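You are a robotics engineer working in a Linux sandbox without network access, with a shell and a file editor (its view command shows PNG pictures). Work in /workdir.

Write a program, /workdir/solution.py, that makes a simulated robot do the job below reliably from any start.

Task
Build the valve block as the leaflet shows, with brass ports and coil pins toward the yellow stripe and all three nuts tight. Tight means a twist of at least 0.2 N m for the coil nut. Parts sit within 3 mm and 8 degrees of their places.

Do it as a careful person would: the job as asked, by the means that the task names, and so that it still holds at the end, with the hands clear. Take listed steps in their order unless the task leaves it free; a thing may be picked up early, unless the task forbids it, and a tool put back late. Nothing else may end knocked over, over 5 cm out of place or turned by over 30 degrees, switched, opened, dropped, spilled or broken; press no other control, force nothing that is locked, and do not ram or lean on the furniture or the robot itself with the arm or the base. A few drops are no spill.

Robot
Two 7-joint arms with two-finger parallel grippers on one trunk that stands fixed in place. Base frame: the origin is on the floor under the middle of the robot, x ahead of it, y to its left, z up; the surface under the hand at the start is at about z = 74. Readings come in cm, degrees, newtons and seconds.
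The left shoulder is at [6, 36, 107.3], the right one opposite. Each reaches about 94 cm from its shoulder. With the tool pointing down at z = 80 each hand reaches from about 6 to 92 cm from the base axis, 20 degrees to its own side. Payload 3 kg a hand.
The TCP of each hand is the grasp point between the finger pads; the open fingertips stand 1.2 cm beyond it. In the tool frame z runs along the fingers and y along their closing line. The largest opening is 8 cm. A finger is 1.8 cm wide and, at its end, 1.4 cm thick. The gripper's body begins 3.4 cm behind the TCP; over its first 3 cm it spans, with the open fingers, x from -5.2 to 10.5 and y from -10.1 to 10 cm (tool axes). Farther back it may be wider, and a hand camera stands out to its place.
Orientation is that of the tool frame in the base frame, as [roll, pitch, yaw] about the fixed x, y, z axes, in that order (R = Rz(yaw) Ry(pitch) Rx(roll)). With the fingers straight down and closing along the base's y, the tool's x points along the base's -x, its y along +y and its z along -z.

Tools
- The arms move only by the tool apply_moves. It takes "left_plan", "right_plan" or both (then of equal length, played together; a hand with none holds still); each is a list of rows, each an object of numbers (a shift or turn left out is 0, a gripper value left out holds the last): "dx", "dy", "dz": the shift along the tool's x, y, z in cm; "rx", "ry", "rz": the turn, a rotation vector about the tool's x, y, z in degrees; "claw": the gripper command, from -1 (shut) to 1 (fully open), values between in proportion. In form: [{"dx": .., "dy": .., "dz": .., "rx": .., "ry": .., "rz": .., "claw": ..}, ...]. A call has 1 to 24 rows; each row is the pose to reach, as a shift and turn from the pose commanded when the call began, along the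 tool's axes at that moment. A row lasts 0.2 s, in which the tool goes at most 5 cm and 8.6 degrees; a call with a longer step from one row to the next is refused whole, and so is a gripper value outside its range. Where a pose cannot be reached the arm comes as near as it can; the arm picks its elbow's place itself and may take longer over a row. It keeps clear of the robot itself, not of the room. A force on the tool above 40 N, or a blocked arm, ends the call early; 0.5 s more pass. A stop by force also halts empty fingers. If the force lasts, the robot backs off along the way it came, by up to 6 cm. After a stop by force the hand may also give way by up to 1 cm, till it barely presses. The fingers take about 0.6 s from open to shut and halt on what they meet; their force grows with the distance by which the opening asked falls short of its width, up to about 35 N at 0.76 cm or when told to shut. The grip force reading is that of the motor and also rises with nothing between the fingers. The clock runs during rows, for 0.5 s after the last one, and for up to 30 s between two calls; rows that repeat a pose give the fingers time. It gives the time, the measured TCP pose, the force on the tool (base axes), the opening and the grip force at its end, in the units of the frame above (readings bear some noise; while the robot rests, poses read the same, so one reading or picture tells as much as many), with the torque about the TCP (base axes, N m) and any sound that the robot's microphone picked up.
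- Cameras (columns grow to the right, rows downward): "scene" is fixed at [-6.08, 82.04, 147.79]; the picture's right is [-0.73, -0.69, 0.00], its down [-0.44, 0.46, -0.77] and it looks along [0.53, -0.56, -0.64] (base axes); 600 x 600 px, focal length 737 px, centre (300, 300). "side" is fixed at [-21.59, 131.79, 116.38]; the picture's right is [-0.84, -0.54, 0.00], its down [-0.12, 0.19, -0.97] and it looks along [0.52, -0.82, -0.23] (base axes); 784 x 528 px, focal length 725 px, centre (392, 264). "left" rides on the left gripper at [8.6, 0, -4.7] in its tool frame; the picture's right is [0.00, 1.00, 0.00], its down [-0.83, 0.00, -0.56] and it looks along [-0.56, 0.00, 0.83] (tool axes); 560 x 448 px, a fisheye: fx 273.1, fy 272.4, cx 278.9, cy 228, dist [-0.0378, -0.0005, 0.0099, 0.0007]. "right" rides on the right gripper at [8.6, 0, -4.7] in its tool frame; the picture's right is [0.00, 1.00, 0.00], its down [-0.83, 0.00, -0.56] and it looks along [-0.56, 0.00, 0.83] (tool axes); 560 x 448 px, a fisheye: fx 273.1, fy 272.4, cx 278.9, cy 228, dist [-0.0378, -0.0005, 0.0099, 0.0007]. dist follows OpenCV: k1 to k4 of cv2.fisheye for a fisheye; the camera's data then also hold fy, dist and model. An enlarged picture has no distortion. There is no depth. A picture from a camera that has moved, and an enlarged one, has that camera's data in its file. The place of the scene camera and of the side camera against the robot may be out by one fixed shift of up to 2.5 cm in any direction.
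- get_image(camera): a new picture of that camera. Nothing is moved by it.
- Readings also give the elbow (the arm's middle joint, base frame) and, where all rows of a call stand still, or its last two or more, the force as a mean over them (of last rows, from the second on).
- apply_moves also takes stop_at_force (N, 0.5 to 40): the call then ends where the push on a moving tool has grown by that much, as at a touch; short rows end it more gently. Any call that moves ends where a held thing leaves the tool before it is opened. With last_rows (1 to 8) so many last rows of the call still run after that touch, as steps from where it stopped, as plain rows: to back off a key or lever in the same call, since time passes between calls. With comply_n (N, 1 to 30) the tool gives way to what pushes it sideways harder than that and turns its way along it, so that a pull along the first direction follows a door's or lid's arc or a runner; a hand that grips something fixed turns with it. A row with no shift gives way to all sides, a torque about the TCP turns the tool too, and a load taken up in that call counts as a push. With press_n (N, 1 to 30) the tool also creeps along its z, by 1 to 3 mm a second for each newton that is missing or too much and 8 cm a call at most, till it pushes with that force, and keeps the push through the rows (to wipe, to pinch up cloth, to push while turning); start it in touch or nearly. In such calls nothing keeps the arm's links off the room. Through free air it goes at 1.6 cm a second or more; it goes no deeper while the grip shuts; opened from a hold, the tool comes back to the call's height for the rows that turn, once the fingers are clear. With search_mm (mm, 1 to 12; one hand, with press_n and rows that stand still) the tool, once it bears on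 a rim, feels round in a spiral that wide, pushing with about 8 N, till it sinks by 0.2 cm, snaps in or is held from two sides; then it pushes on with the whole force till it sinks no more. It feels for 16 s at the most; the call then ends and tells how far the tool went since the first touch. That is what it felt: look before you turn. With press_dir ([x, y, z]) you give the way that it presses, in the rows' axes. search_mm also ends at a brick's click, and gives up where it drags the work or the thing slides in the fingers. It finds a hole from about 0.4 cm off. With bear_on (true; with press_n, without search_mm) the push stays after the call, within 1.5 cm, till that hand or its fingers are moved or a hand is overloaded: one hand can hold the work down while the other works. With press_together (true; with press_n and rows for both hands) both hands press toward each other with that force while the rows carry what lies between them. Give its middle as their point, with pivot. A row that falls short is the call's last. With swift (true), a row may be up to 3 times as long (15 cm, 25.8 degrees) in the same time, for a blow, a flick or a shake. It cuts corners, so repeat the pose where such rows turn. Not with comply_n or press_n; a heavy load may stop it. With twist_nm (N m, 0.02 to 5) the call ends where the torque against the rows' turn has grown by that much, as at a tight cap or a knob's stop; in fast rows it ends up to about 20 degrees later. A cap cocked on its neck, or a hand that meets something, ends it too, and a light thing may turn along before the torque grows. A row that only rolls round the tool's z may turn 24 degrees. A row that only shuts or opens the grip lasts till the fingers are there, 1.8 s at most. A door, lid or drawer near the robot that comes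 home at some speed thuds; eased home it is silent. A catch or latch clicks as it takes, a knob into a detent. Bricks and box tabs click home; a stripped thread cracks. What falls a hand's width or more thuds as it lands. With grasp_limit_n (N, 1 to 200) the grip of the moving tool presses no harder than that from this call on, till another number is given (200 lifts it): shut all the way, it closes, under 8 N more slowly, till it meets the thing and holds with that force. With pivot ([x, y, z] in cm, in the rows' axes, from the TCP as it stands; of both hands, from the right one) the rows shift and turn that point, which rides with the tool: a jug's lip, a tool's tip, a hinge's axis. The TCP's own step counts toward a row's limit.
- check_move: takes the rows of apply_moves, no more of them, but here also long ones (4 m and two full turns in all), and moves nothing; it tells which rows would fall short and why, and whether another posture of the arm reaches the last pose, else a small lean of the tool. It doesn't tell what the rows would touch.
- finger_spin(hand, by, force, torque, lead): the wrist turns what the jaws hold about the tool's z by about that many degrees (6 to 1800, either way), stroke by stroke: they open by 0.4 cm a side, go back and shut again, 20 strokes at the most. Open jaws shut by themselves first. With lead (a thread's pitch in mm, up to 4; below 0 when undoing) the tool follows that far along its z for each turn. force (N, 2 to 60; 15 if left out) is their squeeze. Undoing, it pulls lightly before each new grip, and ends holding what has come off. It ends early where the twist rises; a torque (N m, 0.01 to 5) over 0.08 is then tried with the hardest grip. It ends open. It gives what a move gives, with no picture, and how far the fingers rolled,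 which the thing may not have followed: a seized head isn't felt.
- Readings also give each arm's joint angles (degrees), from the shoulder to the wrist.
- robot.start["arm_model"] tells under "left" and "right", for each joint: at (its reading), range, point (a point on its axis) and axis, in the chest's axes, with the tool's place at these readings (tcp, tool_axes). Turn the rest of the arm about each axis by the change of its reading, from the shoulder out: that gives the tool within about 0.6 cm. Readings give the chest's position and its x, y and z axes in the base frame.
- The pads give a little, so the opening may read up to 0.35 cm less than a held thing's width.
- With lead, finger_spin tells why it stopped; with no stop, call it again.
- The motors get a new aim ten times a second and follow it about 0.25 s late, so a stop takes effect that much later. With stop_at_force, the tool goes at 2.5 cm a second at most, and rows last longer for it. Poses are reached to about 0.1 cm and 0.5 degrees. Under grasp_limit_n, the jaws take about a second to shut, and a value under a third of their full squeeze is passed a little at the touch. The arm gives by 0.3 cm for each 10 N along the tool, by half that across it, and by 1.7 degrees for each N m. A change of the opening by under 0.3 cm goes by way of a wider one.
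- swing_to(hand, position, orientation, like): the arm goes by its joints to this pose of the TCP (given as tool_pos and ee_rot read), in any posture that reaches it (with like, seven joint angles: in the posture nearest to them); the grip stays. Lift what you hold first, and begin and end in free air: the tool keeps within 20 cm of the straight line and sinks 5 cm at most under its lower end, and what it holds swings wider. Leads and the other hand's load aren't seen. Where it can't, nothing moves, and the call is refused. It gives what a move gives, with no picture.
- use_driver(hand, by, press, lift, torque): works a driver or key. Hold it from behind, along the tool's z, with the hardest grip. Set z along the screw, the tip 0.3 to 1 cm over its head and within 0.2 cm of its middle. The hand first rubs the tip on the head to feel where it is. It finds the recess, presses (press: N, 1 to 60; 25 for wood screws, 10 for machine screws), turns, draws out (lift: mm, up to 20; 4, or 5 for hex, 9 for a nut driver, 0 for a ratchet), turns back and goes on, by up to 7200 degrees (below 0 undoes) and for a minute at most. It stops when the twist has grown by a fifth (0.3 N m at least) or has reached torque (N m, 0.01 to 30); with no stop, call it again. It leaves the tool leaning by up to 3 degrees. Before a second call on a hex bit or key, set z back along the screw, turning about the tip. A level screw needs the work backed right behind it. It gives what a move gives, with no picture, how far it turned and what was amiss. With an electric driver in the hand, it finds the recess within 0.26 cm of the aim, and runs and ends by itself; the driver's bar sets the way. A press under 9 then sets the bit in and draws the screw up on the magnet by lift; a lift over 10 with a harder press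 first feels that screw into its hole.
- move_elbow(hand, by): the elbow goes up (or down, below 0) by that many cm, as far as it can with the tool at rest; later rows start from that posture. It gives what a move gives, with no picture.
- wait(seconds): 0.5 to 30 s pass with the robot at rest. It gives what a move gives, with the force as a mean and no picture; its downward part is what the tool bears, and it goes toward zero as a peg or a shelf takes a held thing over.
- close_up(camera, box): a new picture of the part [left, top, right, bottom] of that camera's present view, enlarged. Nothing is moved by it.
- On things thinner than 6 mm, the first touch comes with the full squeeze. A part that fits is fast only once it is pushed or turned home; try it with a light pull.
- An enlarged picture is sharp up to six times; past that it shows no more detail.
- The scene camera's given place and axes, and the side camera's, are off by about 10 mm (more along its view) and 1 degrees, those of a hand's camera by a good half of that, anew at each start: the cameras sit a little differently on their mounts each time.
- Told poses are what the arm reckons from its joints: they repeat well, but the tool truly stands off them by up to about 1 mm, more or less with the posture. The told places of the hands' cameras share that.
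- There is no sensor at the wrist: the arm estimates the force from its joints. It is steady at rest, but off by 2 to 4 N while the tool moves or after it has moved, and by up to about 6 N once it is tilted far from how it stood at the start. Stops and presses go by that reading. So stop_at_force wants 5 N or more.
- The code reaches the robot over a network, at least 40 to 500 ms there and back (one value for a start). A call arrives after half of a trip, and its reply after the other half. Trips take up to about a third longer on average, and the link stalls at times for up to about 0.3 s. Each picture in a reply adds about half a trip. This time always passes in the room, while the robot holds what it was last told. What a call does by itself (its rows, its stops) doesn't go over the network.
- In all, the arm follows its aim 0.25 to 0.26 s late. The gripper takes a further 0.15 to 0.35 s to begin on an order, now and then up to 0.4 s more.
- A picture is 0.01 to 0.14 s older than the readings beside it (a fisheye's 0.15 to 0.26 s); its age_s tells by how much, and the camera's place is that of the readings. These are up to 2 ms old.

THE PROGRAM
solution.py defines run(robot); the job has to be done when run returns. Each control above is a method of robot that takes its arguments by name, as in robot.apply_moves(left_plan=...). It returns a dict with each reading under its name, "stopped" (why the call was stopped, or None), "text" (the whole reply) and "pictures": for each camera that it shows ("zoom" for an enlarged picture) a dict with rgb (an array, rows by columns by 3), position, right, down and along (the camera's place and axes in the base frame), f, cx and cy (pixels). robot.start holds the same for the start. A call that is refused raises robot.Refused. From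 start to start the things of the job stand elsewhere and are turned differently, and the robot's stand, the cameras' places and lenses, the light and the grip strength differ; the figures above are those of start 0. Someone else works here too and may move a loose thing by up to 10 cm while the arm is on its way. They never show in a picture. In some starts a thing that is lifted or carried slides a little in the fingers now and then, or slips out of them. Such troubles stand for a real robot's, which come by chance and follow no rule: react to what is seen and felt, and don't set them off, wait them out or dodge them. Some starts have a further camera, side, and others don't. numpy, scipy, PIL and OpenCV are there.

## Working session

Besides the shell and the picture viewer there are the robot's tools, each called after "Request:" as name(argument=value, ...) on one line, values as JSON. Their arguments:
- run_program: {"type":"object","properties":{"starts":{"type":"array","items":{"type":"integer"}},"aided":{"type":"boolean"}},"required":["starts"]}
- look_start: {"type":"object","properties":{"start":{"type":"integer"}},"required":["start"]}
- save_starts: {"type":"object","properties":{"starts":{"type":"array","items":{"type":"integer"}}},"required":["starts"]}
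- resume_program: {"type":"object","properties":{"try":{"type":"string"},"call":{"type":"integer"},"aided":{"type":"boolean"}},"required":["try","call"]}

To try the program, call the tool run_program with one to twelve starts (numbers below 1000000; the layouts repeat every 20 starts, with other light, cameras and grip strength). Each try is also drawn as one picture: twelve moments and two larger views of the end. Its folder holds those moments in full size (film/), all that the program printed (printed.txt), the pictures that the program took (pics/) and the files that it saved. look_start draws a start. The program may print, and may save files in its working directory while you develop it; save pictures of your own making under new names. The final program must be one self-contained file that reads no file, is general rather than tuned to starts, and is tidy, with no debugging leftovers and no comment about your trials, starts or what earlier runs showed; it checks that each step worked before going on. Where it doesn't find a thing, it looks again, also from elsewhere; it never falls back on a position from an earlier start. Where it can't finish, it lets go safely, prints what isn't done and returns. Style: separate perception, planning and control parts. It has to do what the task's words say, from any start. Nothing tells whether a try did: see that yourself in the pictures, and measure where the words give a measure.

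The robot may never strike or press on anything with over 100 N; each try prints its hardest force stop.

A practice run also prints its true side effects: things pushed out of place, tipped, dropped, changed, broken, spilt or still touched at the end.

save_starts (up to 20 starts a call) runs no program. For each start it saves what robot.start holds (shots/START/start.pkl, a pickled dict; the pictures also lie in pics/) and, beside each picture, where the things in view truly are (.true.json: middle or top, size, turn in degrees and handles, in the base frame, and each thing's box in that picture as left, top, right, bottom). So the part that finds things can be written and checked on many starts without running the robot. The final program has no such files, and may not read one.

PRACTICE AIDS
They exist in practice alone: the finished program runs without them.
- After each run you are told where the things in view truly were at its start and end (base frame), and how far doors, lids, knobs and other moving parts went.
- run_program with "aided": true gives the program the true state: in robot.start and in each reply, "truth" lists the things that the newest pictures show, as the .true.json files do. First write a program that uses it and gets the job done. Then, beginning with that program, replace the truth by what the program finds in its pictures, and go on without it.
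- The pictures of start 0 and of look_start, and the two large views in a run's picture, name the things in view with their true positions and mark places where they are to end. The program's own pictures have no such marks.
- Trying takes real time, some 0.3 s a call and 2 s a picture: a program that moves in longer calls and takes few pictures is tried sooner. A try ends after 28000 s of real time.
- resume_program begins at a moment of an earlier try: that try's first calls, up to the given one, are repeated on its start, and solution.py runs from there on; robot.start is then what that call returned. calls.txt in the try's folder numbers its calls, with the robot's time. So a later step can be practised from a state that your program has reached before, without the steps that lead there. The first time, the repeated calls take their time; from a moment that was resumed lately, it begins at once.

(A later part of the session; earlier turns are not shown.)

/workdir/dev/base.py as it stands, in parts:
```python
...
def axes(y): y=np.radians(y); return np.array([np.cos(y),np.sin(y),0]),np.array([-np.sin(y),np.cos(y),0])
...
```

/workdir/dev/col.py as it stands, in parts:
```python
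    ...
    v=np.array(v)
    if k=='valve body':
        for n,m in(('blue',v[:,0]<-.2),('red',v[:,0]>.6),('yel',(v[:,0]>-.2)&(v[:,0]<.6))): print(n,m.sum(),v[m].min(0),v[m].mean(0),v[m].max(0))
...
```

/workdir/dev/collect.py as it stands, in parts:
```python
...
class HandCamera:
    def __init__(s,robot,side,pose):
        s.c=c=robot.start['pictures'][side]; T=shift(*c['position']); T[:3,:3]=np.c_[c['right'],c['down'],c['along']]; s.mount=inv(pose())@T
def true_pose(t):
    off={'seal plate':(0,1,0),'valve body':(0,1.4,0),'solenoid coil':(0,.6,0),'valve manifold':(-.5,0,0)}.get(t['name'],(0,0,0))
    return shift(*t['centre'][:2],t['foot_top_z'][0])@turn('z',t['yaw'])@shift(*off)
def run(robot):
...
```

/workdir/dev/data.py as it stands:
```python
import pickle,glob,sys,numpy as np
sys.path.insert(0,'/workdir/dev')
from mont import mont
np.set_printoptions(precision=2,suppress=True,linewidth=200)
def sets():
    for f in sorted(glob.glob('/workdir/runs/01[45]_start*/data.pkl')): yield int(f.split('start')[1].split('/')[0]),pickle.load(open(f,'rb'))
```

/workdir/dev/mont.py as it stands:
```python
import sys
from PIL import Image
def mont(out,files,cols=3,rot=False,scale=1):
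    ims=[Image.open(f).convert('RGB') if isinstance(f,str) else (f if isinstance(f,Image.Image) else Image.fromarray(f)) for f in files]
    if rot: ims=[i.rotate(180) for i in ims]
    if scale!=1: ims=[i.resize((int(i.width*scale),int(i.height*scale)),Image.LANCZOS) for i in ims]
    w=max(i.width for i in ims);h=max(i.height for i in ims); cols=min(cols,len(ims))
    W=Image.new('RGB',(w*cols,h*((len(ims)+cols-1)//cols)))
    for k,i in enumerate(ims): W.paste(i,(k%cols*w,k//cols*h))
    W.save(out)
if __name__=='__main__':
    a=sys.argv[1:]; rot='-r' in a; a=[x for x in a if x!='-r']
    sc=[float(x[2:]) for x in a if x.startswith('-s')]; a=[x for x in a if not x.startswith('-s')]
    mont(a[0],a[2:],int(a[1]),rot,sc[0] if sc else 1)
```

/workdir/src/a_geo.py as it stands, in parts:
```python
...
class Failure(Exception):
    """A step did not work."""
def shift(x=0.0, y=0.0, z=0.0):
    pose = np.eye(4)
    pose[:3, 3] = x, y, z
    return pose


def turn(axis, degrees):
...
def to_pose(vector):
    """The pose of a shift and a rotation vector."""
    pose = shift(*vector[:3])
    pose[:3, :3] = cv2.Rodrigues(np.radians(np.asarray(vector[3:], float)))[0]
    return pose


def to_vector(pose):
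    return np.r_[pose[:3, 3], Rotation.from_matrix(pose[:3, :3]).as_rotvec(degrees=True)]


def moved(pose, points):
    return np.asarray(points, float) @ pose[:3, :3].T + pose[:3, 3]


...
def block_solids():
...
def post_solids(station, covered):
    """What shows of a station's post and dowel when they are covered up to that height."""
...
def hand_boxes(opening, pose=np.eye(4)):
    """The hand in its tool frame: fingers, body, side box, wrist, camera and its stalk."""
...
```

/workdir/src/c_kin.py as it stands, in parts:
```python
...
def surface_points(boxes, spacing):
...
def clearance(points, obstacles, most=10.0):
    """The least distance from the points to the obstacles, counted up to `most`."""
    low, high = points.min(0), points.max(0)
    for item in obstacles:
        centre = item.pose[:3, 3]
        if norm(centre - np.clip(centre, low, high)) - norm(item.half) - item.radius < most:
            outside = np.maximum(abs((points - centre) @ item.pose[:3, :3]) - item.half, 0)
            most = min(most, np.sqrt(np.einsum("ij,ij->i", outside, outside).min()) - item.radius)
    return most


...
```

```bash
cd /workdir/src; cat > b_see.py <<'EOF'


# ======================================================================================
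# Perception
# ======================================================================================

# How redness, blueness and lightness change on the way into a solid of that colour.
EDGE_SIGNS = {"green": (-0.6, -0.2, 0), "red": (0.6, 0, 0), "blue": (-0.3, 0.6, 0),
              "yellow": (0.1, -1.0, 0), "grey": (-0.8, 2.0, 0), "black": (0, 0.5, -0.7)}


def ramp(values, zero, one):
    return np.clip((values - zero) / (one - zero), 0, 1)


def tones(rgb):
    """Log redness, blueness and lightness of each pixel."""
    smooth = cv2.GaussianBlur(rgb.astype(np.float32), (0, 0), 0.8) + 8
    red, green, blue = np.log(smooth).transpose(2, 0, 1)
    return np.dstack([red - green, blue - green, np.log(smooth.mean(2))])


def table_tone(rgb):
    """The commonest warm hue of a picture of the table."""
    pixels = tones(rgb).reshape(-1, 3)
    pixels = pixels[pixels[:, 0] - pixels[:, 1] > 0.08]
    hue = np.median(pixels[:, :2], 0)
    for _ in range(5):
        hue = np.median(pixels[norm(pixels[:, :2] - hue, axis=1) < 0.06, :2], 0)
    return hue


class View:
    """A picture, with the pose of its camera and its tones told from the table's."""

    def __init__(self, picture, pose, table_hue):
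        self.pose, self.eye = pose, pose[:3, 3]
        self.focal = np.array([picture["f"], picture.get("fy", picture["f"])])
        self.centre = np.array([picture["cx"], picture["cy"]])
        self.distortion = picture["dist"] if picture.get("model") == "fisheye" else None
        self.tones = tones(picture["rgb"])
        self.tones[..., :2] -= table_hue
        table = norm(self.tones[..., :2], axis=2) < 0.06
        self.tones[..., 2] -= np.median(self.tones[table if table.mean() > 0.02 else ..., 2])
        self.hidden = np.zeros(table.shape, np.uint8)

    def bent(self, angle):
        return angle * np.polyval([*self.distortion[::-1], 1], angle ** 2)

    def project(self, points):
        local = (np.asarray(points) - self.eye) @ self.pose[:3, :3]
        across, depth = local[..., :2], local[..., 2:]
        if self.distortion is None:
            return across / np.maximum(depth, 0.5) * self.focal + self.centre
        radius = norm(across, axis=-1, keepdims=True) + 1e-9
        return across / radius * self.bent(np.arctan2(radius, depth)) * self.focal + self.centre

    def on_level(self, pixel, height):
        """The point at that height which a pixel shows."""
        across = (np.asarray(pixel) - self.centre) / self.focal
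        if self.distortion is not None:
            angles = np.linspace(0, 1.5, 300)
            across = across * np.tan(np.interp(norm(across), self.bent(angles), angles)) / (norm(across) + 1e-9)
        ray = self.pose[:3, :3] @ np.r_[across, 1]
        return self.eye + ray * (height - self.eye[2]) / min(ray[2], -1e-3)

    def pixels_per_cm(self, point):
        return self.focal[0] / norm(point - self.eye)

    def hide(self, boxes):
        """Leaves out what the boxes cover."""
        for item in boxes:
            points = surface_points([item._replace(half=item.half + item.radius + 0.1)], 2.5)
            points = points[(points - self.eye) @ self.pose[:3, 2] > 1]
            if len(points) > 2:
                cv2.fillConvexPoly(self.hidden, cv2.convexHull(self.project(points).astype(np.int32)), 1)

    def likeness(self, colour):
        """From 0 to 1, how well each pixel has that colour."""
        red, blue, light = self.tones.transpose(2, 0, 1)
        if colour == "hole":
            return 1 - self.likeness("green")
        if colour == "table":
            return ramp(np.hypot(red, blue), 0.11, 0.05) * ramp(light, -1.5, -1.1)
        if colour == "green":
            return ramp(red, -0.2, -0.45) * ramp(blue, 0.2, 0.05)
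        if colour == "blue":
            return ramp(blue, 0.3, 0.5) * ramp(red, -0.2, -0.4)
        if colour == "red":
            return ramp(red, 0.3, 0.6) * ramp(blue, -0.3, -0.1)
        if colour == "yellow":
            return ramp(blue, -0.1, -0.28) * ramp(red, -0.3, -0.15) * ramp(red, 0.7, 0.5)
        plain = ramp(blue, 0.02, 0.08) * ramp(blue, 0.5, 0.35) * ramp(abs(red + 0.05), 0.35, 0.2)
        if colour == "black":
            very_dark = ramp(light, -0.9, -1.3) * ramp(np.hypot(red, blue - 0.1), 0.4, 0.25)
            return np.maximum(plain * ramp(light, -0.1, -0.5), very_dark)
        return plain * ramp(light, -1.0, -0.5)


def sample(image, pixels, outside=0):
    pixels = np.asarray(pixels, np.float32)
    values = cv2.remap(image, pixels.reshape(len(pixels), -1, 2), None, cv2.INTER_LINEAR, borderValue=outside)
    return values.reshape(pixels.shape[:-1] + image.shape[2:])


def outlines(view, model, pose):
    """The shapes of a model, hindmost first, each with its outline in pixels and in the model.

    A model is a list of groups of convex solids, the lowest group first.
    """
    eye = moved(inv(pose), view.eye)
    for group in model:
        for solid in sorted(group, key=lambda solid: -norm(solid.points.mean(0) - eye)):
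            for shape in [solid, *(mark for mark in solid.marks if mark.normal @ (eye - mark.points[0]) > 0.5)]:
                pixels = view.project(moved(pose, shape.points))
                hull = cv2.convexHull(pixels.astype(np.float32), returnPoints=False).ravel()
                yield shape, pixels[hull], shape.points[hull]


def fill(image, polygon, value):
    cv2.fillConvexPoly(image, np.round(polygon * 8).astype(np.int32), value, shift=3)


Match = namedtuple("Match", "score quality pose")


def match_colours(view, model, poses, radius, colour=None, detail=9.0):
    """Slides the model's picture at each pose by up to `radius` to where its colours agree best.

    The score is the area explained, and the quality its share of the model's area.
    More of `colour` right round the model counts against it.
    """
    middle = model[0][0].points.mean(0)
    scale = view.pixels_per_cm(moved(poses[0], middle))
    shrink = max(1, round(scale / detail))
    reach, border, rim = int(radius * scale / shrink) + 1, 250, int(0.7 * scale / shrink) + 2
    names = sorted({shape.colour for group in model for solid in group for shape in (solid, *solid.marks)} - {None})

    def reduced(image):
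        image = (image * (view.hidden == 0)).astype(np.float32)
        return np.pad(cv2.resize(image, None, fx=1 / shrink, fy=1 / shrink, interpolation=cv2.INTER_AREA), border)

    votes = [reduced(2 * view.likeness(name) - 1) for name in names]
    spill = reduced(view.likeness(colour)) if colour else None
    matches = []
    for pose in poses:
        shapes = [(shape, (pixels + 0.5) / shrink - 0.5 + border) for shape, pixels, _ in outlines(view, model, pose)]
        every = np.concatenate([pixels for _, pixels in shapes])
        low, high = every.min(0).astype(int) - rim, every.max(0).astype(int) + rim + 2
        if low.min() < reach or (high + reach > votes[0].shape[::-1]).any():
            continue
        labels = np.zeros((high - low)[::-1], np.uint8)
        for shape, pixels in shapes:
            fill(labels, pixels - low, names.index(shape.colour) + 1 if shape.colour else 255)
        window = np.s_[low[1] - reach:high[1] + reach, low[0] - reach:high[0] + reach]
        layers = [(vote, labels == index + 1) for index, vote in enumerate(votes)]
        area = sum(mask.sum() for _, mask in layers)
        if colour:
            distance = cv2.distanceTransform((labels == 0).astype(np.uint8), cv2.DIST_L2, 3)
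            layers.append((spill, -0.5 * ((distance > 1) & (distance <= rim))))
        scores = sum(cv2.matchTemplate(image[window], mask.astype(np.float32), cv2.TM_CCORR) for image, mask in layers)
        _, best, _, where = cv2.minMaxLoc(scores)
        centre = moved(pose, middle)
        target = view.on_level(view.project(centre) + (np.array(where) - reach) * shrink, centre[2])
        matches.append(Match(best * (shrink / scale) ** 2, best / area, shift(*(target - centre)) @ pose))
    return sorted(matches, key=lambda match: -match.score)


class Edges:
    """Points on a model's outlines, each paired with the edge next to it in the picture."""

    def __init__(self, view, model, pose, reach):
        self.view = view
        covered, rows = view.hidden.copy(), [np.zeros((0, 11))]
        for shape, pixels, points in reversed(list(outlines(view, model, pose))):
            if shape.weight and len(pixels) > 2:
                rows.append(self.visible_samples(shape, pixels, points, covered))
            fill(covered, pixels, 1)
            cv2.polylines(covered, [np.round(pixels).astype(np.int32)], True, 1, 3)
        points, pixels, normals, signs, weights = np.split(np.concatenate(rows), [3, 5, 7, 10], axis=1)
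        if len(points) < 12:
            raise Failure("the thing is out of sight")
        self.cm_per_pixel = (moved(pose, points) - view.eye) @ view.pose[:3, 2] / view.focal[0]
        offsets, strength = self.find(pixels, normals, signs, max(3, int(reach / np.median(self.cm_per_pixel))))
        self.points, self.normals, self.targets = points, normals, pixels + offsets[:, None] * normals
        self.expected = weights.ravel()
        self.weights = self.expected * ramp(strength, 0.04, 0.12)

    @staticmethod
    def visible_samples(shape, pixels, points, covered):
        steps = np.roll(pixels, -1, 0) - pixels
        lengths = norm(steps, axis=1) + 1e-9
        ends = np.cumsum(lengths)
        along = np.linspace(0, ends[-1], max(8, int(ends[-1] / 5)), endpoint=False)
        side = np.searchsorted(ends, along, side="right")
        share = (1 - (ends[side] - along) / lengths[side])[:, None]
        at = pixels[side] + share * steps[side]
        sign = EDGE_SIGNS.get(shape.colour if isinstance(shape, Solid) else None, (0, 0, 0))
        rows = np.c_[points[side] + share * (np.roll(points, -1, 0) - points)[side], at,
                     steps[side][:, ::-1] * (1, -1) / lengths[side, None], np.tile([*sign, shape.weight], (len(at), 1))]
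        inside = (at > 8).all(1) & (at < np.array(covered.shape[::-1]) - 9).all(1)
        return rows[inside & (sample(covered, at) == 0)]

    def find(self, pixels, normals, signs, reach):
        """Offset and strength of the best edge along each outward normal."""
        offsets = np.arange(-reach - 2, reach + 3)
        lines = pixels[:, None] + offsets[:, None] * normals[:, None]
        tangents = normals[:, None, ::-1] * (1, -1)
        profile = np.mean([sample(self.view.tones, lines + step * tangents) for step in (-2, 0, 2)], 0)
        change = profile[:, :-2] - profile[:, 2:]
        strength = np.where(signs.any(1)[:, None], np.einsum("ijk,ik->ij", change, signs), norm(change, axis=2))
        before, here, after = strength[:, :-2], strength[:, 1:-1], strength[:, 2:]
        peaks = np.where((here >= before) & (here > after), np.maximum(here, 0), 0)
        best = np.arange(len(peaks)), (peaks * np.exp(-(offsets[2:-2] / reach) ** 2)).argmax(1)
        between = 0.5 * (after - before)[best] / np.maximum((2 * here - before - after)[best], 1e-6)
        return offsets[2:-2][best[1]] + np.clip(between, -0.5, 0.5), peaks[best]

    def errors(self, pose):
        misses = self.view.project(moved(pose, self.points)) - self.targets
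        return np.einsum("ij,ij->i", misses, self.normals) * self.cm_per_pixel

    def residuals(self, pose, tolerance):
        """Weighted errors in which far misses count for little."""
        errors = self.errors(pose) / tolerance
        return np.sign(errors) * np.sqrt(self.weights * np.log1p(errors ** 2))

    def agreement(self, pose):
        """The share of the outlines that has an edge right on it."""
        close = abs(self.errors(pose)) < np.maximum(0.05, 1.2 * self.cm_per_pixel)
        return self.weights[close].sum() / self.expected.sum()


Fit = namedtuple("Fit", "agreement pose")
LYING = (1.0, 1.0, 0.02, 0, 0, 20.0)


def fit_edges(view, model, pose, play=LYING, axes=np.eye(4), reaches=(0.35, 0.25, 0.15, 0.1, 0.07)):
    """Refines a pose on the picture's edges; `play` is how far it may shift along and turn about `axes`."""
    play = np.array(play, float)
    pivot = axes.copy()
    pivot[:3, 3] = moved(pose, model[0][0].points.mean(0))
    local, values = inv(pivot) @ pose, np.zeros((play > 0).sum())

    def posed(values):
        vector = np.zeros(6)
        vector[play > 0] = values
        return pivot @ to_pose(vector * play) @ local

    for reach in reaches:
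        edges = Edges(view, model, posed(values), reach)
        values = least_squares(lambda v: np.r_[edges.residuals(posed(v), reach / 3), 4 * v], values,
                               method="lm", xtol=1e-4, ftol=1e-4).x
    return Fit(edges.agreement(posed(values)), posed(values))


def calibrate(views, model, pose):
    """The error of a camera's mount that lets all its views of one thing agree, and that thing's fit."""
    play = np.array([1, 1, 1, 1, 1, 1, 3, 3, 0.1, 20])
    values = np.zeros(10)

    def thing(values):
        return pose @ to_pose(np.r_[values[6:9], 0, 0, values[9]])

    def as_seen(view, values):
        return view.pose @ inv(to_pose(values[:6])) @ inv(view.pose) @ thing(values)

    seen = [fit.pose for _, fit in views]
    for reach, tolerance in ((0.1, 1.0), (0.25, 0.08), (0.12, 0.04), (0.08, 0.025)):
        edges = [Edges(view, model, guess, reach) for (view, _), guess in zip(views, seen)]
        values = least_squares(
            lambda v: np.concatenate([*(e.residuals(as_seen(e.view, v), tolerance) for e in edges),
                                      0.1 / tolerance * v / play]), values, method="lm", xtol=1e-5, ftol=1e-5).x
        seen = [as_seen(view, values) for view, _ in views]
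    return to_pose(values[:6]), Fit(min(e.agreement(guess) for e, guess in zip(edges, seen)), thing(values))
EOF
cat > ../dev/lib.py <<'EOF'
from data import *
import time
for f in ('a_geo','b_see','c_kin'): exec(open(f'/workdir/src/{f}.py').read())
def true_pose(t):
    off={'seal plate':(0,1,0),'valve body':(0,1.4,0),'solenoid coil':(0,.6,0),'valve manifold':(-.5,0,0)}.get(t['name'],(0,0,0))
    return shift(*t['centre'][:2],t['foot_top_z'][0])@turn('z',t['yaw'])@shift(*off)
def campose(p):
    T=shift(*p['position']); T[:3,:3]=Rotation.from_matrix(np.c_[p['right'],p['down'],p['along']]).as_matrix(); return T
def draw(rgb,view,model,pose,txt='',gain=1.3):
    im=np.clip(rgb*gain,0,255).astype('u1').copy(); im[view.hidden>0]//=2
    e=Edges(view,model,pose,.1); er=abs(e.errors(pose))
    for p,w,x in zip(view.project(moved(pose,e.points)),e.weights,er):
        cv2.circle(im,tuple(np.round(p*4).astype(int).tolist()),4,(0,0,255) if w==0 else (0,255,0) if x<.025 else (255,255,0) if x<.05 else (255,0,0),-1,cv2.LINE_AA,2)
    im=np.ascontiguousarray(im[::-1,::-1]); cv2.putText(im,txt,(4,550),0,.7,(255,255,255),2); return im
EOF
cat > ../dev/t_cal.py <<'EOF'
from lib import *
model=[block_solids(),sum([post_solids(s,2.8) for s in range(3)],[])]
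ims=[]; C={}
for s,d in sets():
    for h in('left','right'):
        t0=time.time()
        X=[x for x in d['D'] if x['side']==h]; hue=table_tone(X[1]['pic']['rgb']); X=[x for x in X if x['tag']=='cal']; V=[]; Q=[]
        for x in X:
            v=View(x['pic'],campose(x['pic']),hue); v.hide(hand_boxes(x['width'],x['tool'])[:7]); T=true_pose(x['t'])
            m=match_colours(v,model,[shift(z=z)@T@turn('z',a) for a in(-4,0,4) for z in(-1,0,1)],3)[0]
            f=fit_edges(v,model,m.pose,(2,2,2,2,2,20)); V.append((v,f)); Q.append(m.quality)
        E,F=calibrate(V,model,V[0][1].pose@shift(z=74-V[0][1].pose[2,3]) if 0 else T); C[s,h]=(E,hue)
        print(s,h[0],np.array(Q),np.array([f.agreement for _,f in V]),'mount',to_vector(E),round(F.agreement,2),to_vector(inv(T)@F.pose)[[0,1,2,5]],round(time.time()-t0,1))
        for x,(v,f) in list(zip(X,V))[1:2]:
            v=View(x['pic'],campose(x['pic'])@E,hue); v.hide(hand_boxes(x['width'],x['tool'])[:7]); ims.append(draw(x['pic']['rgb'],v,model,F.pose))
pickle.dump(C,open('/workdir/dev/C.pkl','wb'))
mont('/workdir/view/a.png',ims[:6],3)
EOF
cd ..; python3 dev/t_cal.py
```

```text
25 l [0.92 0.92 0.84 0.92] [0.96 0.82 0.8  0.92] mount [-0.16 -0.2   0.65 -0.69  0.71 -0.18] 0.75 [-0.12 -0.01  0.04  0.55] 1.1
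25 r [0.96 0.9  0.92 0.81] [0.93 0.94 0.87 0.89] mount [ 0.62 -0.5   0.39  0.35 -0.18 -0.17] 0.87 [-0.06 -0.06 -0.14 -0.18] 1.0
21 l [0.89 0.93 0.8 ] [0.96 0.78 0.8 ] mount [ 0.25 -0.01  0.62  0.32  0.07  0.23] 0.78 [-0.05  0.04  0.01 -0.07] 0.8
21 r [0.88 0.86 0.85] [0.78 0.83 0.89] mount [ 0.12 -0.19  0.73 -0.25 -0.42  0.61] 0.78 [-0.05 -0.07  0.05 -0.31] 0.8
22 l [0.96 0.92 0.89 0.68] [0.88 0.76 0.87 0.7 ] mount [-0.07  0.11 -0.93  0.77  0.01  0.07] 0.69 [-0.11  0.01 -0.05 -0.06] 1.0
22 r [0.93 0.71] [0.97 0.26] mount [-0.09 -0.95 -0.53  0.42 -0.45  0.43] 0.91 [-0.14  0.03  0.   -0.32] 0.6
26 l [0.97 0.91 0.82 0.79] [0.86 0.75 0.86 0.81] mount [0.24 0.07 0.56 0.11 0.41 0.29] 0.66 [-0.09 -0.05  0.02 -0.17] 1.0
26 r [0.93 0.8  0.8  0.67] [0.95 0.93 0.85 0.81] mount [-0.72  0.32 -1.02  0.44  1.27 -2.07] 0.4 [-0.07  0.02 -0.16  2.01] 1.1
29 l [0.91 0.86 0.82] [0.74 0.9  0.87] mount [ 0.   -0.06  1.38  0.36 -0.07  0.34] 0.73 [-0.17 -0.01  0.2   0.56] 0.8
29 r [0.96 0.85 0.88 0.86] [0.94 0.91 0.36 0.58] mount [ 0.36  0.04  1.85  0.15 -0.36  0.45] 0.49 [-0.11  0.11  0.01 -0.06] 1.1
32 l [0.92 0.91 0.94 0.81] [0.95 0.96 0.96 0.89] mount [-0.38  0.14  0.65 -0.1   0.11 -0.5 ] 0.89 [-0.11  0.02  0.09  0.36] 1.0
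32 r [0.91 0.95 0.95 0.68] [0.96 0.59 0.96 0.37] mount [-0.7  -0.75 -0.19 -0.    0.48 -0.67] 0.8 [-0.12 -0.01 -0.04  0.3 ] 1.0
33 l [0.96 0.83 0.88 0.74] [0.77 0.63 0.74 0.67] mount [-0.21 -0.4  -0.87  0.48 -0.48 -0.19] 0.54 [-0.17  0.08  0.04  0.99] 0.8
33 r [0.85 0.86 0.76] [0.8  0.71 0.64] mount [ 0.19  0.09 -0.86  0.03  0.56 -0.43] 0.57 [-0.14  0.1   0.01  0.87] 0.6
35 l [0.97 0.91 0.85 0.89] [0.97 0.84 0.83 0.91] mount [-0.8   0.09  0.31 -0.34 -0.24  1.69] 0.49 [-0.04  0.11 -0.09 -1.12] 0.8
35 r [0.97 0.94 0.9  0.87] [0.96 0.95 0.83 0.42] mount [ 0.38 -0.14 -0.01 -0.54  0.58  0.37] 0.66 [-0.08  0.04  0.11 -0.49] 0.9
37 l [0.96 0.88 0.84 0.81] [0.87 0.79 0.87 0.88] mount [-0.04  0.17  0.17  0.43 -0.03  0.47] 0.74 [-0.09  0.12 -0.13 -1.03] 0.8
37 r [0.85 0.89 0.83] [0.9  0.81 0.7 ] mount [-0.63  0.45  0.51 -0.48  0.07 -0.26] 0.61 [-0.13  0.05 -0.16 -0.37] 0.6
```

View /workdir/view/a.png

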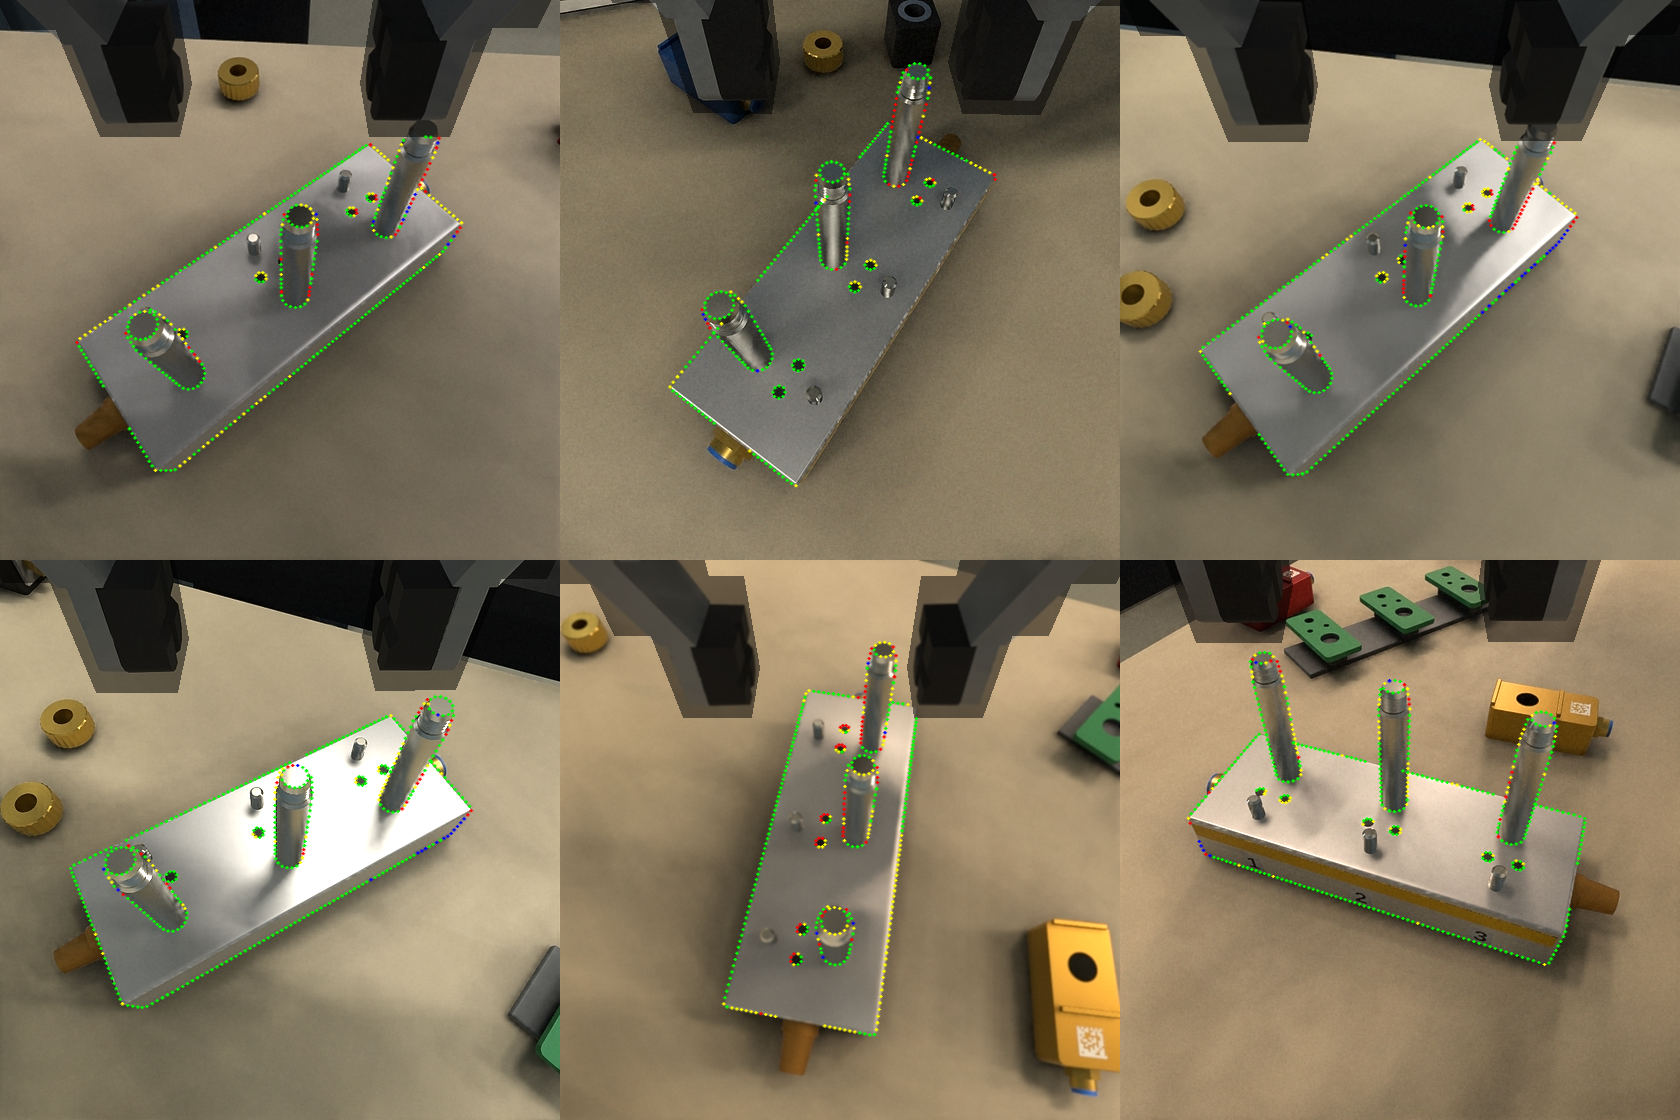

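```bash
cd /workdir && ls && ls src dev runs && cat src/a_geo.py
```

```text
dev
pics
runs
shots
solution.py
src
start0
view
dev:
C.pkl
base.py
cal0.npy
cal0.py
col.py
collect.py
data.py
kin.py
lib.py
meas.py
meas2.py
meas3.py
mont.py
orth.py
probe.py
summ.py
t_cal.py

runs:
002_start0
003_start0
004_start0
005_start0
006_start0
007_start0
008_start0
009_start0
010_start0
011_start13
012_start0
013_start0
014_start21
014_start25
015_start21
015_start22
015_start26
015_start29
015_start32
015_start33
015_start35
015_start37

src:
a_geo.py
b_see.py
c_kin.py
e_ctl.py
"""Builds the valve block of the leaflet: seal plates, bodies, coils, then tight nuts.

Lengths are in cm, angles in degrees, poses are 4 x 4 matrices in the base frame.
A part's own frame lies on its underside, on the axis of its bore; its ports or pins
point along -y, as the manifold's yellow stripe does.
"""
import functools
import itertools
from collections import namedtuple

import cv2
import numpy as np
from numpy.linalg import inv, norm
from scipy.optimize import least_squares
from scipy.spatial.transform import Rotation

# ======================================================================================
# Geometry and the shapes of the things
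# ======================================================================================

TABLE = 74.0
BLOCK_TOP = 2.8
POST_TOP = 9.0
REST_HEIGHT = 1.4
STATIONS = (-5.5, 0.0, 5.5)
POST_Y = 1.0
LAYERS = ("plate", "body", "coil", "nut")
SEAT = {"plate": 2.8, "body": 3.2, "coil": 5.4, "nut": 8.2}
THREAD_PITCH = 0.15
LEAFLET_WIDTH, LEAFLET_LENGTH, LEAFLET_LEAN = 42.0, 29.7, 28.0
BODY_COLOURS = ("blue", "red", "yellow")
UP = np.array([0.0, 0.0, 1.0])


class Failure(Exception):
    """A step did not work."""


def shift(x=0.0, y=0.0, z=0.0):
    pose = np.eye(4)
    pose[:3, 3] = x, y, z
    return pose


def turn(axis, degrees):
    i, j = {"x": (1, 2), "y": (2, 0), "z": (0, 1)}[axis]
    pose = np.eye(4)
    pose[i, i] = pose[j, j] = np.cos(np.radians(degrees))
    pose[j, i] = np.sin(np.radians(degrees))
    pose[i, j] = -pose[j, i]
    return pose


def to_pose(vector):
    """The pose of a shift and a rotation vector."""
    pose = shift(*vector[:3])
    pose[:3, :3] = cv2.Rodrigues(np.radians(np.asarray(vector[3:], float)))[0]
    return pose


def to_vector(pose):
    return np.r_[pose[:3, 3], Rotation.from_matrix(pose[:3, :3]).as_rotvec(degrees=True)]


def moved(pose, points):
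    return np.asarray(points, float) @ pose[:3, :3].T + pose[:3, 3]


def raised(pose, height):
    return shift(z=height) @ pose


def wrapped(degrees):
    return (degrees + 180.0) % 360.0 - 180.0


def heading(vector):
    return np.degrees(np.arctan2(vector[1], vector[0]))


def gap(a, b):
    """Distance and angle between two poses."""
    vector = to_vector(inv(a) @ b)
    return norm(vector[:3]), norm(vector[3:])


def near(a, b, distance, angle):
    return bool(np.all(np.array(gap(a, b)) <= (distance, angle)))


def hand_pose(position, yaw, pitch=0.0):
    """Fingers down; at yaw 0 the camera is on the robot's side, and pitch lifts it."""
    return shift(*position) @ turn("z", yaw) @ turn("y", 180.0 + pitch)


def station_pose(station, height):
    return shift(STATIONS[station], POST_Y, height)


def corners(low, high):
    return np.array(list(itertools.product(*zip(low, high))), float)


def slab(low, high, corner=0.0, fillet=0.0):
    """Surface points of a box with rounded upright edges and rounded level edges."""
    low, high = np.array(low, float), np.array(high, float)
    if not corner:
        return corners(low, high)
    middle, inner = (low + high) / 2, (high - low) / 2 - (corner, corner, fillet)
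    around, up = np.meshgrid(np.linspace(0, np.pi / 2, 5), np.linspace(0, np.pi / 2, 4 if fillet else 1))
    radius = corner - fillet + fillet * np.cos(up)
    octant = np.stack([radius * np.cos(around), radius * np.sin(around), fillet * np.sin(up)], -1)
    return np.concatenate([middle + sign * (inner + octant.reshape(-1, 3))
                           for sign in corners((-1, -1, -1), (1, 1, 1))])


def ring(centre, diameter, axis=2):
    angle = np.linspace(0, 2 * np.pi, 32, endpoint=False)
    circle = np.c_[np.cos(angle), np.sin(angle), 0 * angle] * diameter / 2
    return np.roll(circle, axis + 1, axis=1) + centre


Solid = namedtuple("Solid", "points colour weight marks", defaults=(1.0, ()))
Mark = namedtuple("Mark", "points colour weight normal", defaults=(1.0, UP))


def plate_solids():
    holes = [((0, 0), 1.3), ((0, -2.9), 0.7), ((-0.65, -1.6), 0.42), ((0.65, -1.6), 0.42)]
    return [Solid(slab((-1.4, -4, 0), (1.4, 2, 0.4), 0.35), "green",
                  marks=[Mark(ring((*at, 0.4), size), "hole") for at, size in holes])]


def body_solids(colour):
    marks = [Mark(ring((0, 0, 2.2), 1.3), None),
             Mark(corners((-0.55, -3.55, 2.2), (0.55, -2.45, 2.2)), "white"),
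             Mark(ring((0, 0, 0), 1.3), None, normal=-UP)]
    return [Solid(slab((-1.4, -4, 0), (1.4, 2, 2.2), 0.25, 0.25), colour, marks=marks),
            Solid(corners((-1.2, 1.75, 2.2), (1.2, 1.95, 2.4)), colour, 0.0),
            Solid(np.r_[ring((0, -4, 1.1), 1.2, 1), ring((0, -4.65, 1.1), 1.0, 1)], "yellow", 0.0),
            Solid(np.r_[ring((0, -4.65, 1.1), 0.9, 1), ring((0, -4.8, 1.1), 0.9, 1)], "blue", 0.0)]


def coil_solids():
    marks = [Mark(ring((0, 0, 2.8), 2.1), "grey", 2.0), Mark(ring((0, 0, 2.8), 1.3), "black"),
             Mark(ring((0, 0, 0), 1.3), "black", normal=-UP)]
    return [Solid(slab((-1.4, -1.6, 0), (1.4, 1.6, 2.8), 0.35, 0.35), "black", marks=marks),
            Solid(corners((-1.1, -1.9, 0.3), (1.1, -1.6, 2.5)), "white", 0.0),
            Solid(corners((-0.7, -2.8, 0.6), (0.7, -1.9, 1.9)), None, 0.0)]


def nut_solids():
    marks = [Mark(ring((0, 0, 1.5), 1.07), None, 2.0), Mark(ring((0, 0, 0), 1.07), None, 2.0, -UP)]
    return [Solid(np.r_[ring((0, 0, 0), 2.55), ring((0, 0, 1.4), 2.55), ring((0, 0, 1.5), 2.5)],
                  "yellow", marks=marks)]


def block_solids():
    marks = [Mark(ring((x + side, -0.6, BLOCK_TOP), 0.48), "black", 3.0)
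             for x in STATIONS for side in (-0.65, 0.65)]
    marks.append(Mark(corners((-8.3, -3.2, 1.6), (8.3, -3.2, 2.3)), "yellow", 0.0, np.array([0, -1.0, 0])))
    return [Solid(slab((-8.5, -3.2, 0), (8.5, 3.2, BLOCK_TOP), 0.15, 0.15), "grey", marks=marks),
            Solid(np.r_[ring((8.5, 0, 1.4), 1.7, 0), ring((10.4, 0, 1.4), 1.1, 0)], "yellow", 0.0),
            Solid(np.r_[ring((-8.5, 0, 1.4), 1.6, 0), ring((-9.4, 0, 1.4), 1.2, 0)], None, 0.0)]


def post_solids(station, covered):
    """What shows of a station's post and dowel when they are covered up to that height."""
    x, solids = STATIONS[station], []
    if covered < 3.9:
        solids.append(Solid(np.r_[ring((x, -1.9, covered), 0.6), ring((x, -1.9, 3.9), 0.6)], None, 0.0))
    if covered < POST_TOP:
        top = ring((x, POST_Y, POST_TOP), 0.8)
        rings = [ring((x, POST_Y, z), size) for z, size in ((covered, 1.2), (8.0, 1.2)) if covered < 8]
        rings += [ring((x, POST_Y, covered), 1.0), ring((x, POST_Y, POST_TOP - 0.1), 1.0), top]
        solids.append(Solid(np.concatenate(rings), None, 0.5, [Mark(top, None)]))
    return solids


def solids_at(pose, solids):
    return [solid._replace(points=moved(pose, solid.points),
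                           marks=[mark._replace(points=moved(pose, mark.points),
                                                normal=pose[:3, :3] @ mark.normal) for mark in solid.marks])
            for solid in solids]


Kind = namedtuple("Kind", "name layer colour solids low high")
KINDS = {kind.name: kind for kind in [
    Kind("seal plate", "plate", "green", plate_solids(), (-1.4, -4, 0), (1.4, 2, 0.4)),
    *[Kind(colour + " body", "body", colour, body_solids(colour), (-1.4, -4.8, 0), (1.4, 2, 2.4))
      for colour in BODY_COLOURS],
    Kind("coil", "coil", "black", coil_solids(), (-1.4, -2.8, 0), (1.4, 1.6, 2.8)),
    Kind("nut", "nut", "yellow", nut_solids(), (-1.3, -1.3, 0), (1.3, 1.3, 1.5)),
    Kind("manifold", None, "grey", block_solids(), (-8.5, -3.2, 0), (8.5, 3.2, BLOCK_TOP))]}

Box = namedtuple("Box", "pose half radius", defaults=(0.0,))


def box(low, high, pose=np.eye(4)):
    low, high = np.array(low, float), np.array(high, float)
    return Box(pose @ shift(*(low + high) / 2), abs(high - low) / 2)


def hand_boxes(opening, pose=np.eye(4)):
    """The hand in its tool frame: fingers, body, side box, wrist, camera and its stalk."""
    pad = opening / 2
    camera = pose @ shift(8.6, 0, -4.7) @ turn("y", -34)
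    fingers = [box((-0.9, side * inner, top), (0.9, side * outer, tip), pose) for side in (-1, 1)
               for inner, outer, top, tip in ((pad, pad + 1.45, -0.9, 1.2), (pad + 0.8, pad + 2.2, -1.9, -0.9),
                                              (pad + 0.8, pad + 3.0, -3.4, -1.9))]
    return fingers + [box((-2.1, -10.1, -6.5), (2.1, 10.1, -3.43), pose),
                      box((-3.1, -10.4, -17.5), (3.1, 10.4, -6.5), pose),
                      box((-5.2, -1.9, -10), (-2.1, 1.9, -4.53), pose),
                      box((-4.6, -4.6, -29), (4.6, 4.6, -10.5), pose),
                      box((-1.45, -1.45, -1.45), (1.45, 1.45, 1.45), camera),
                      box((-7.5, -0.7, -0.6), (-1.45, 0.7, 0.6), camera)]
```

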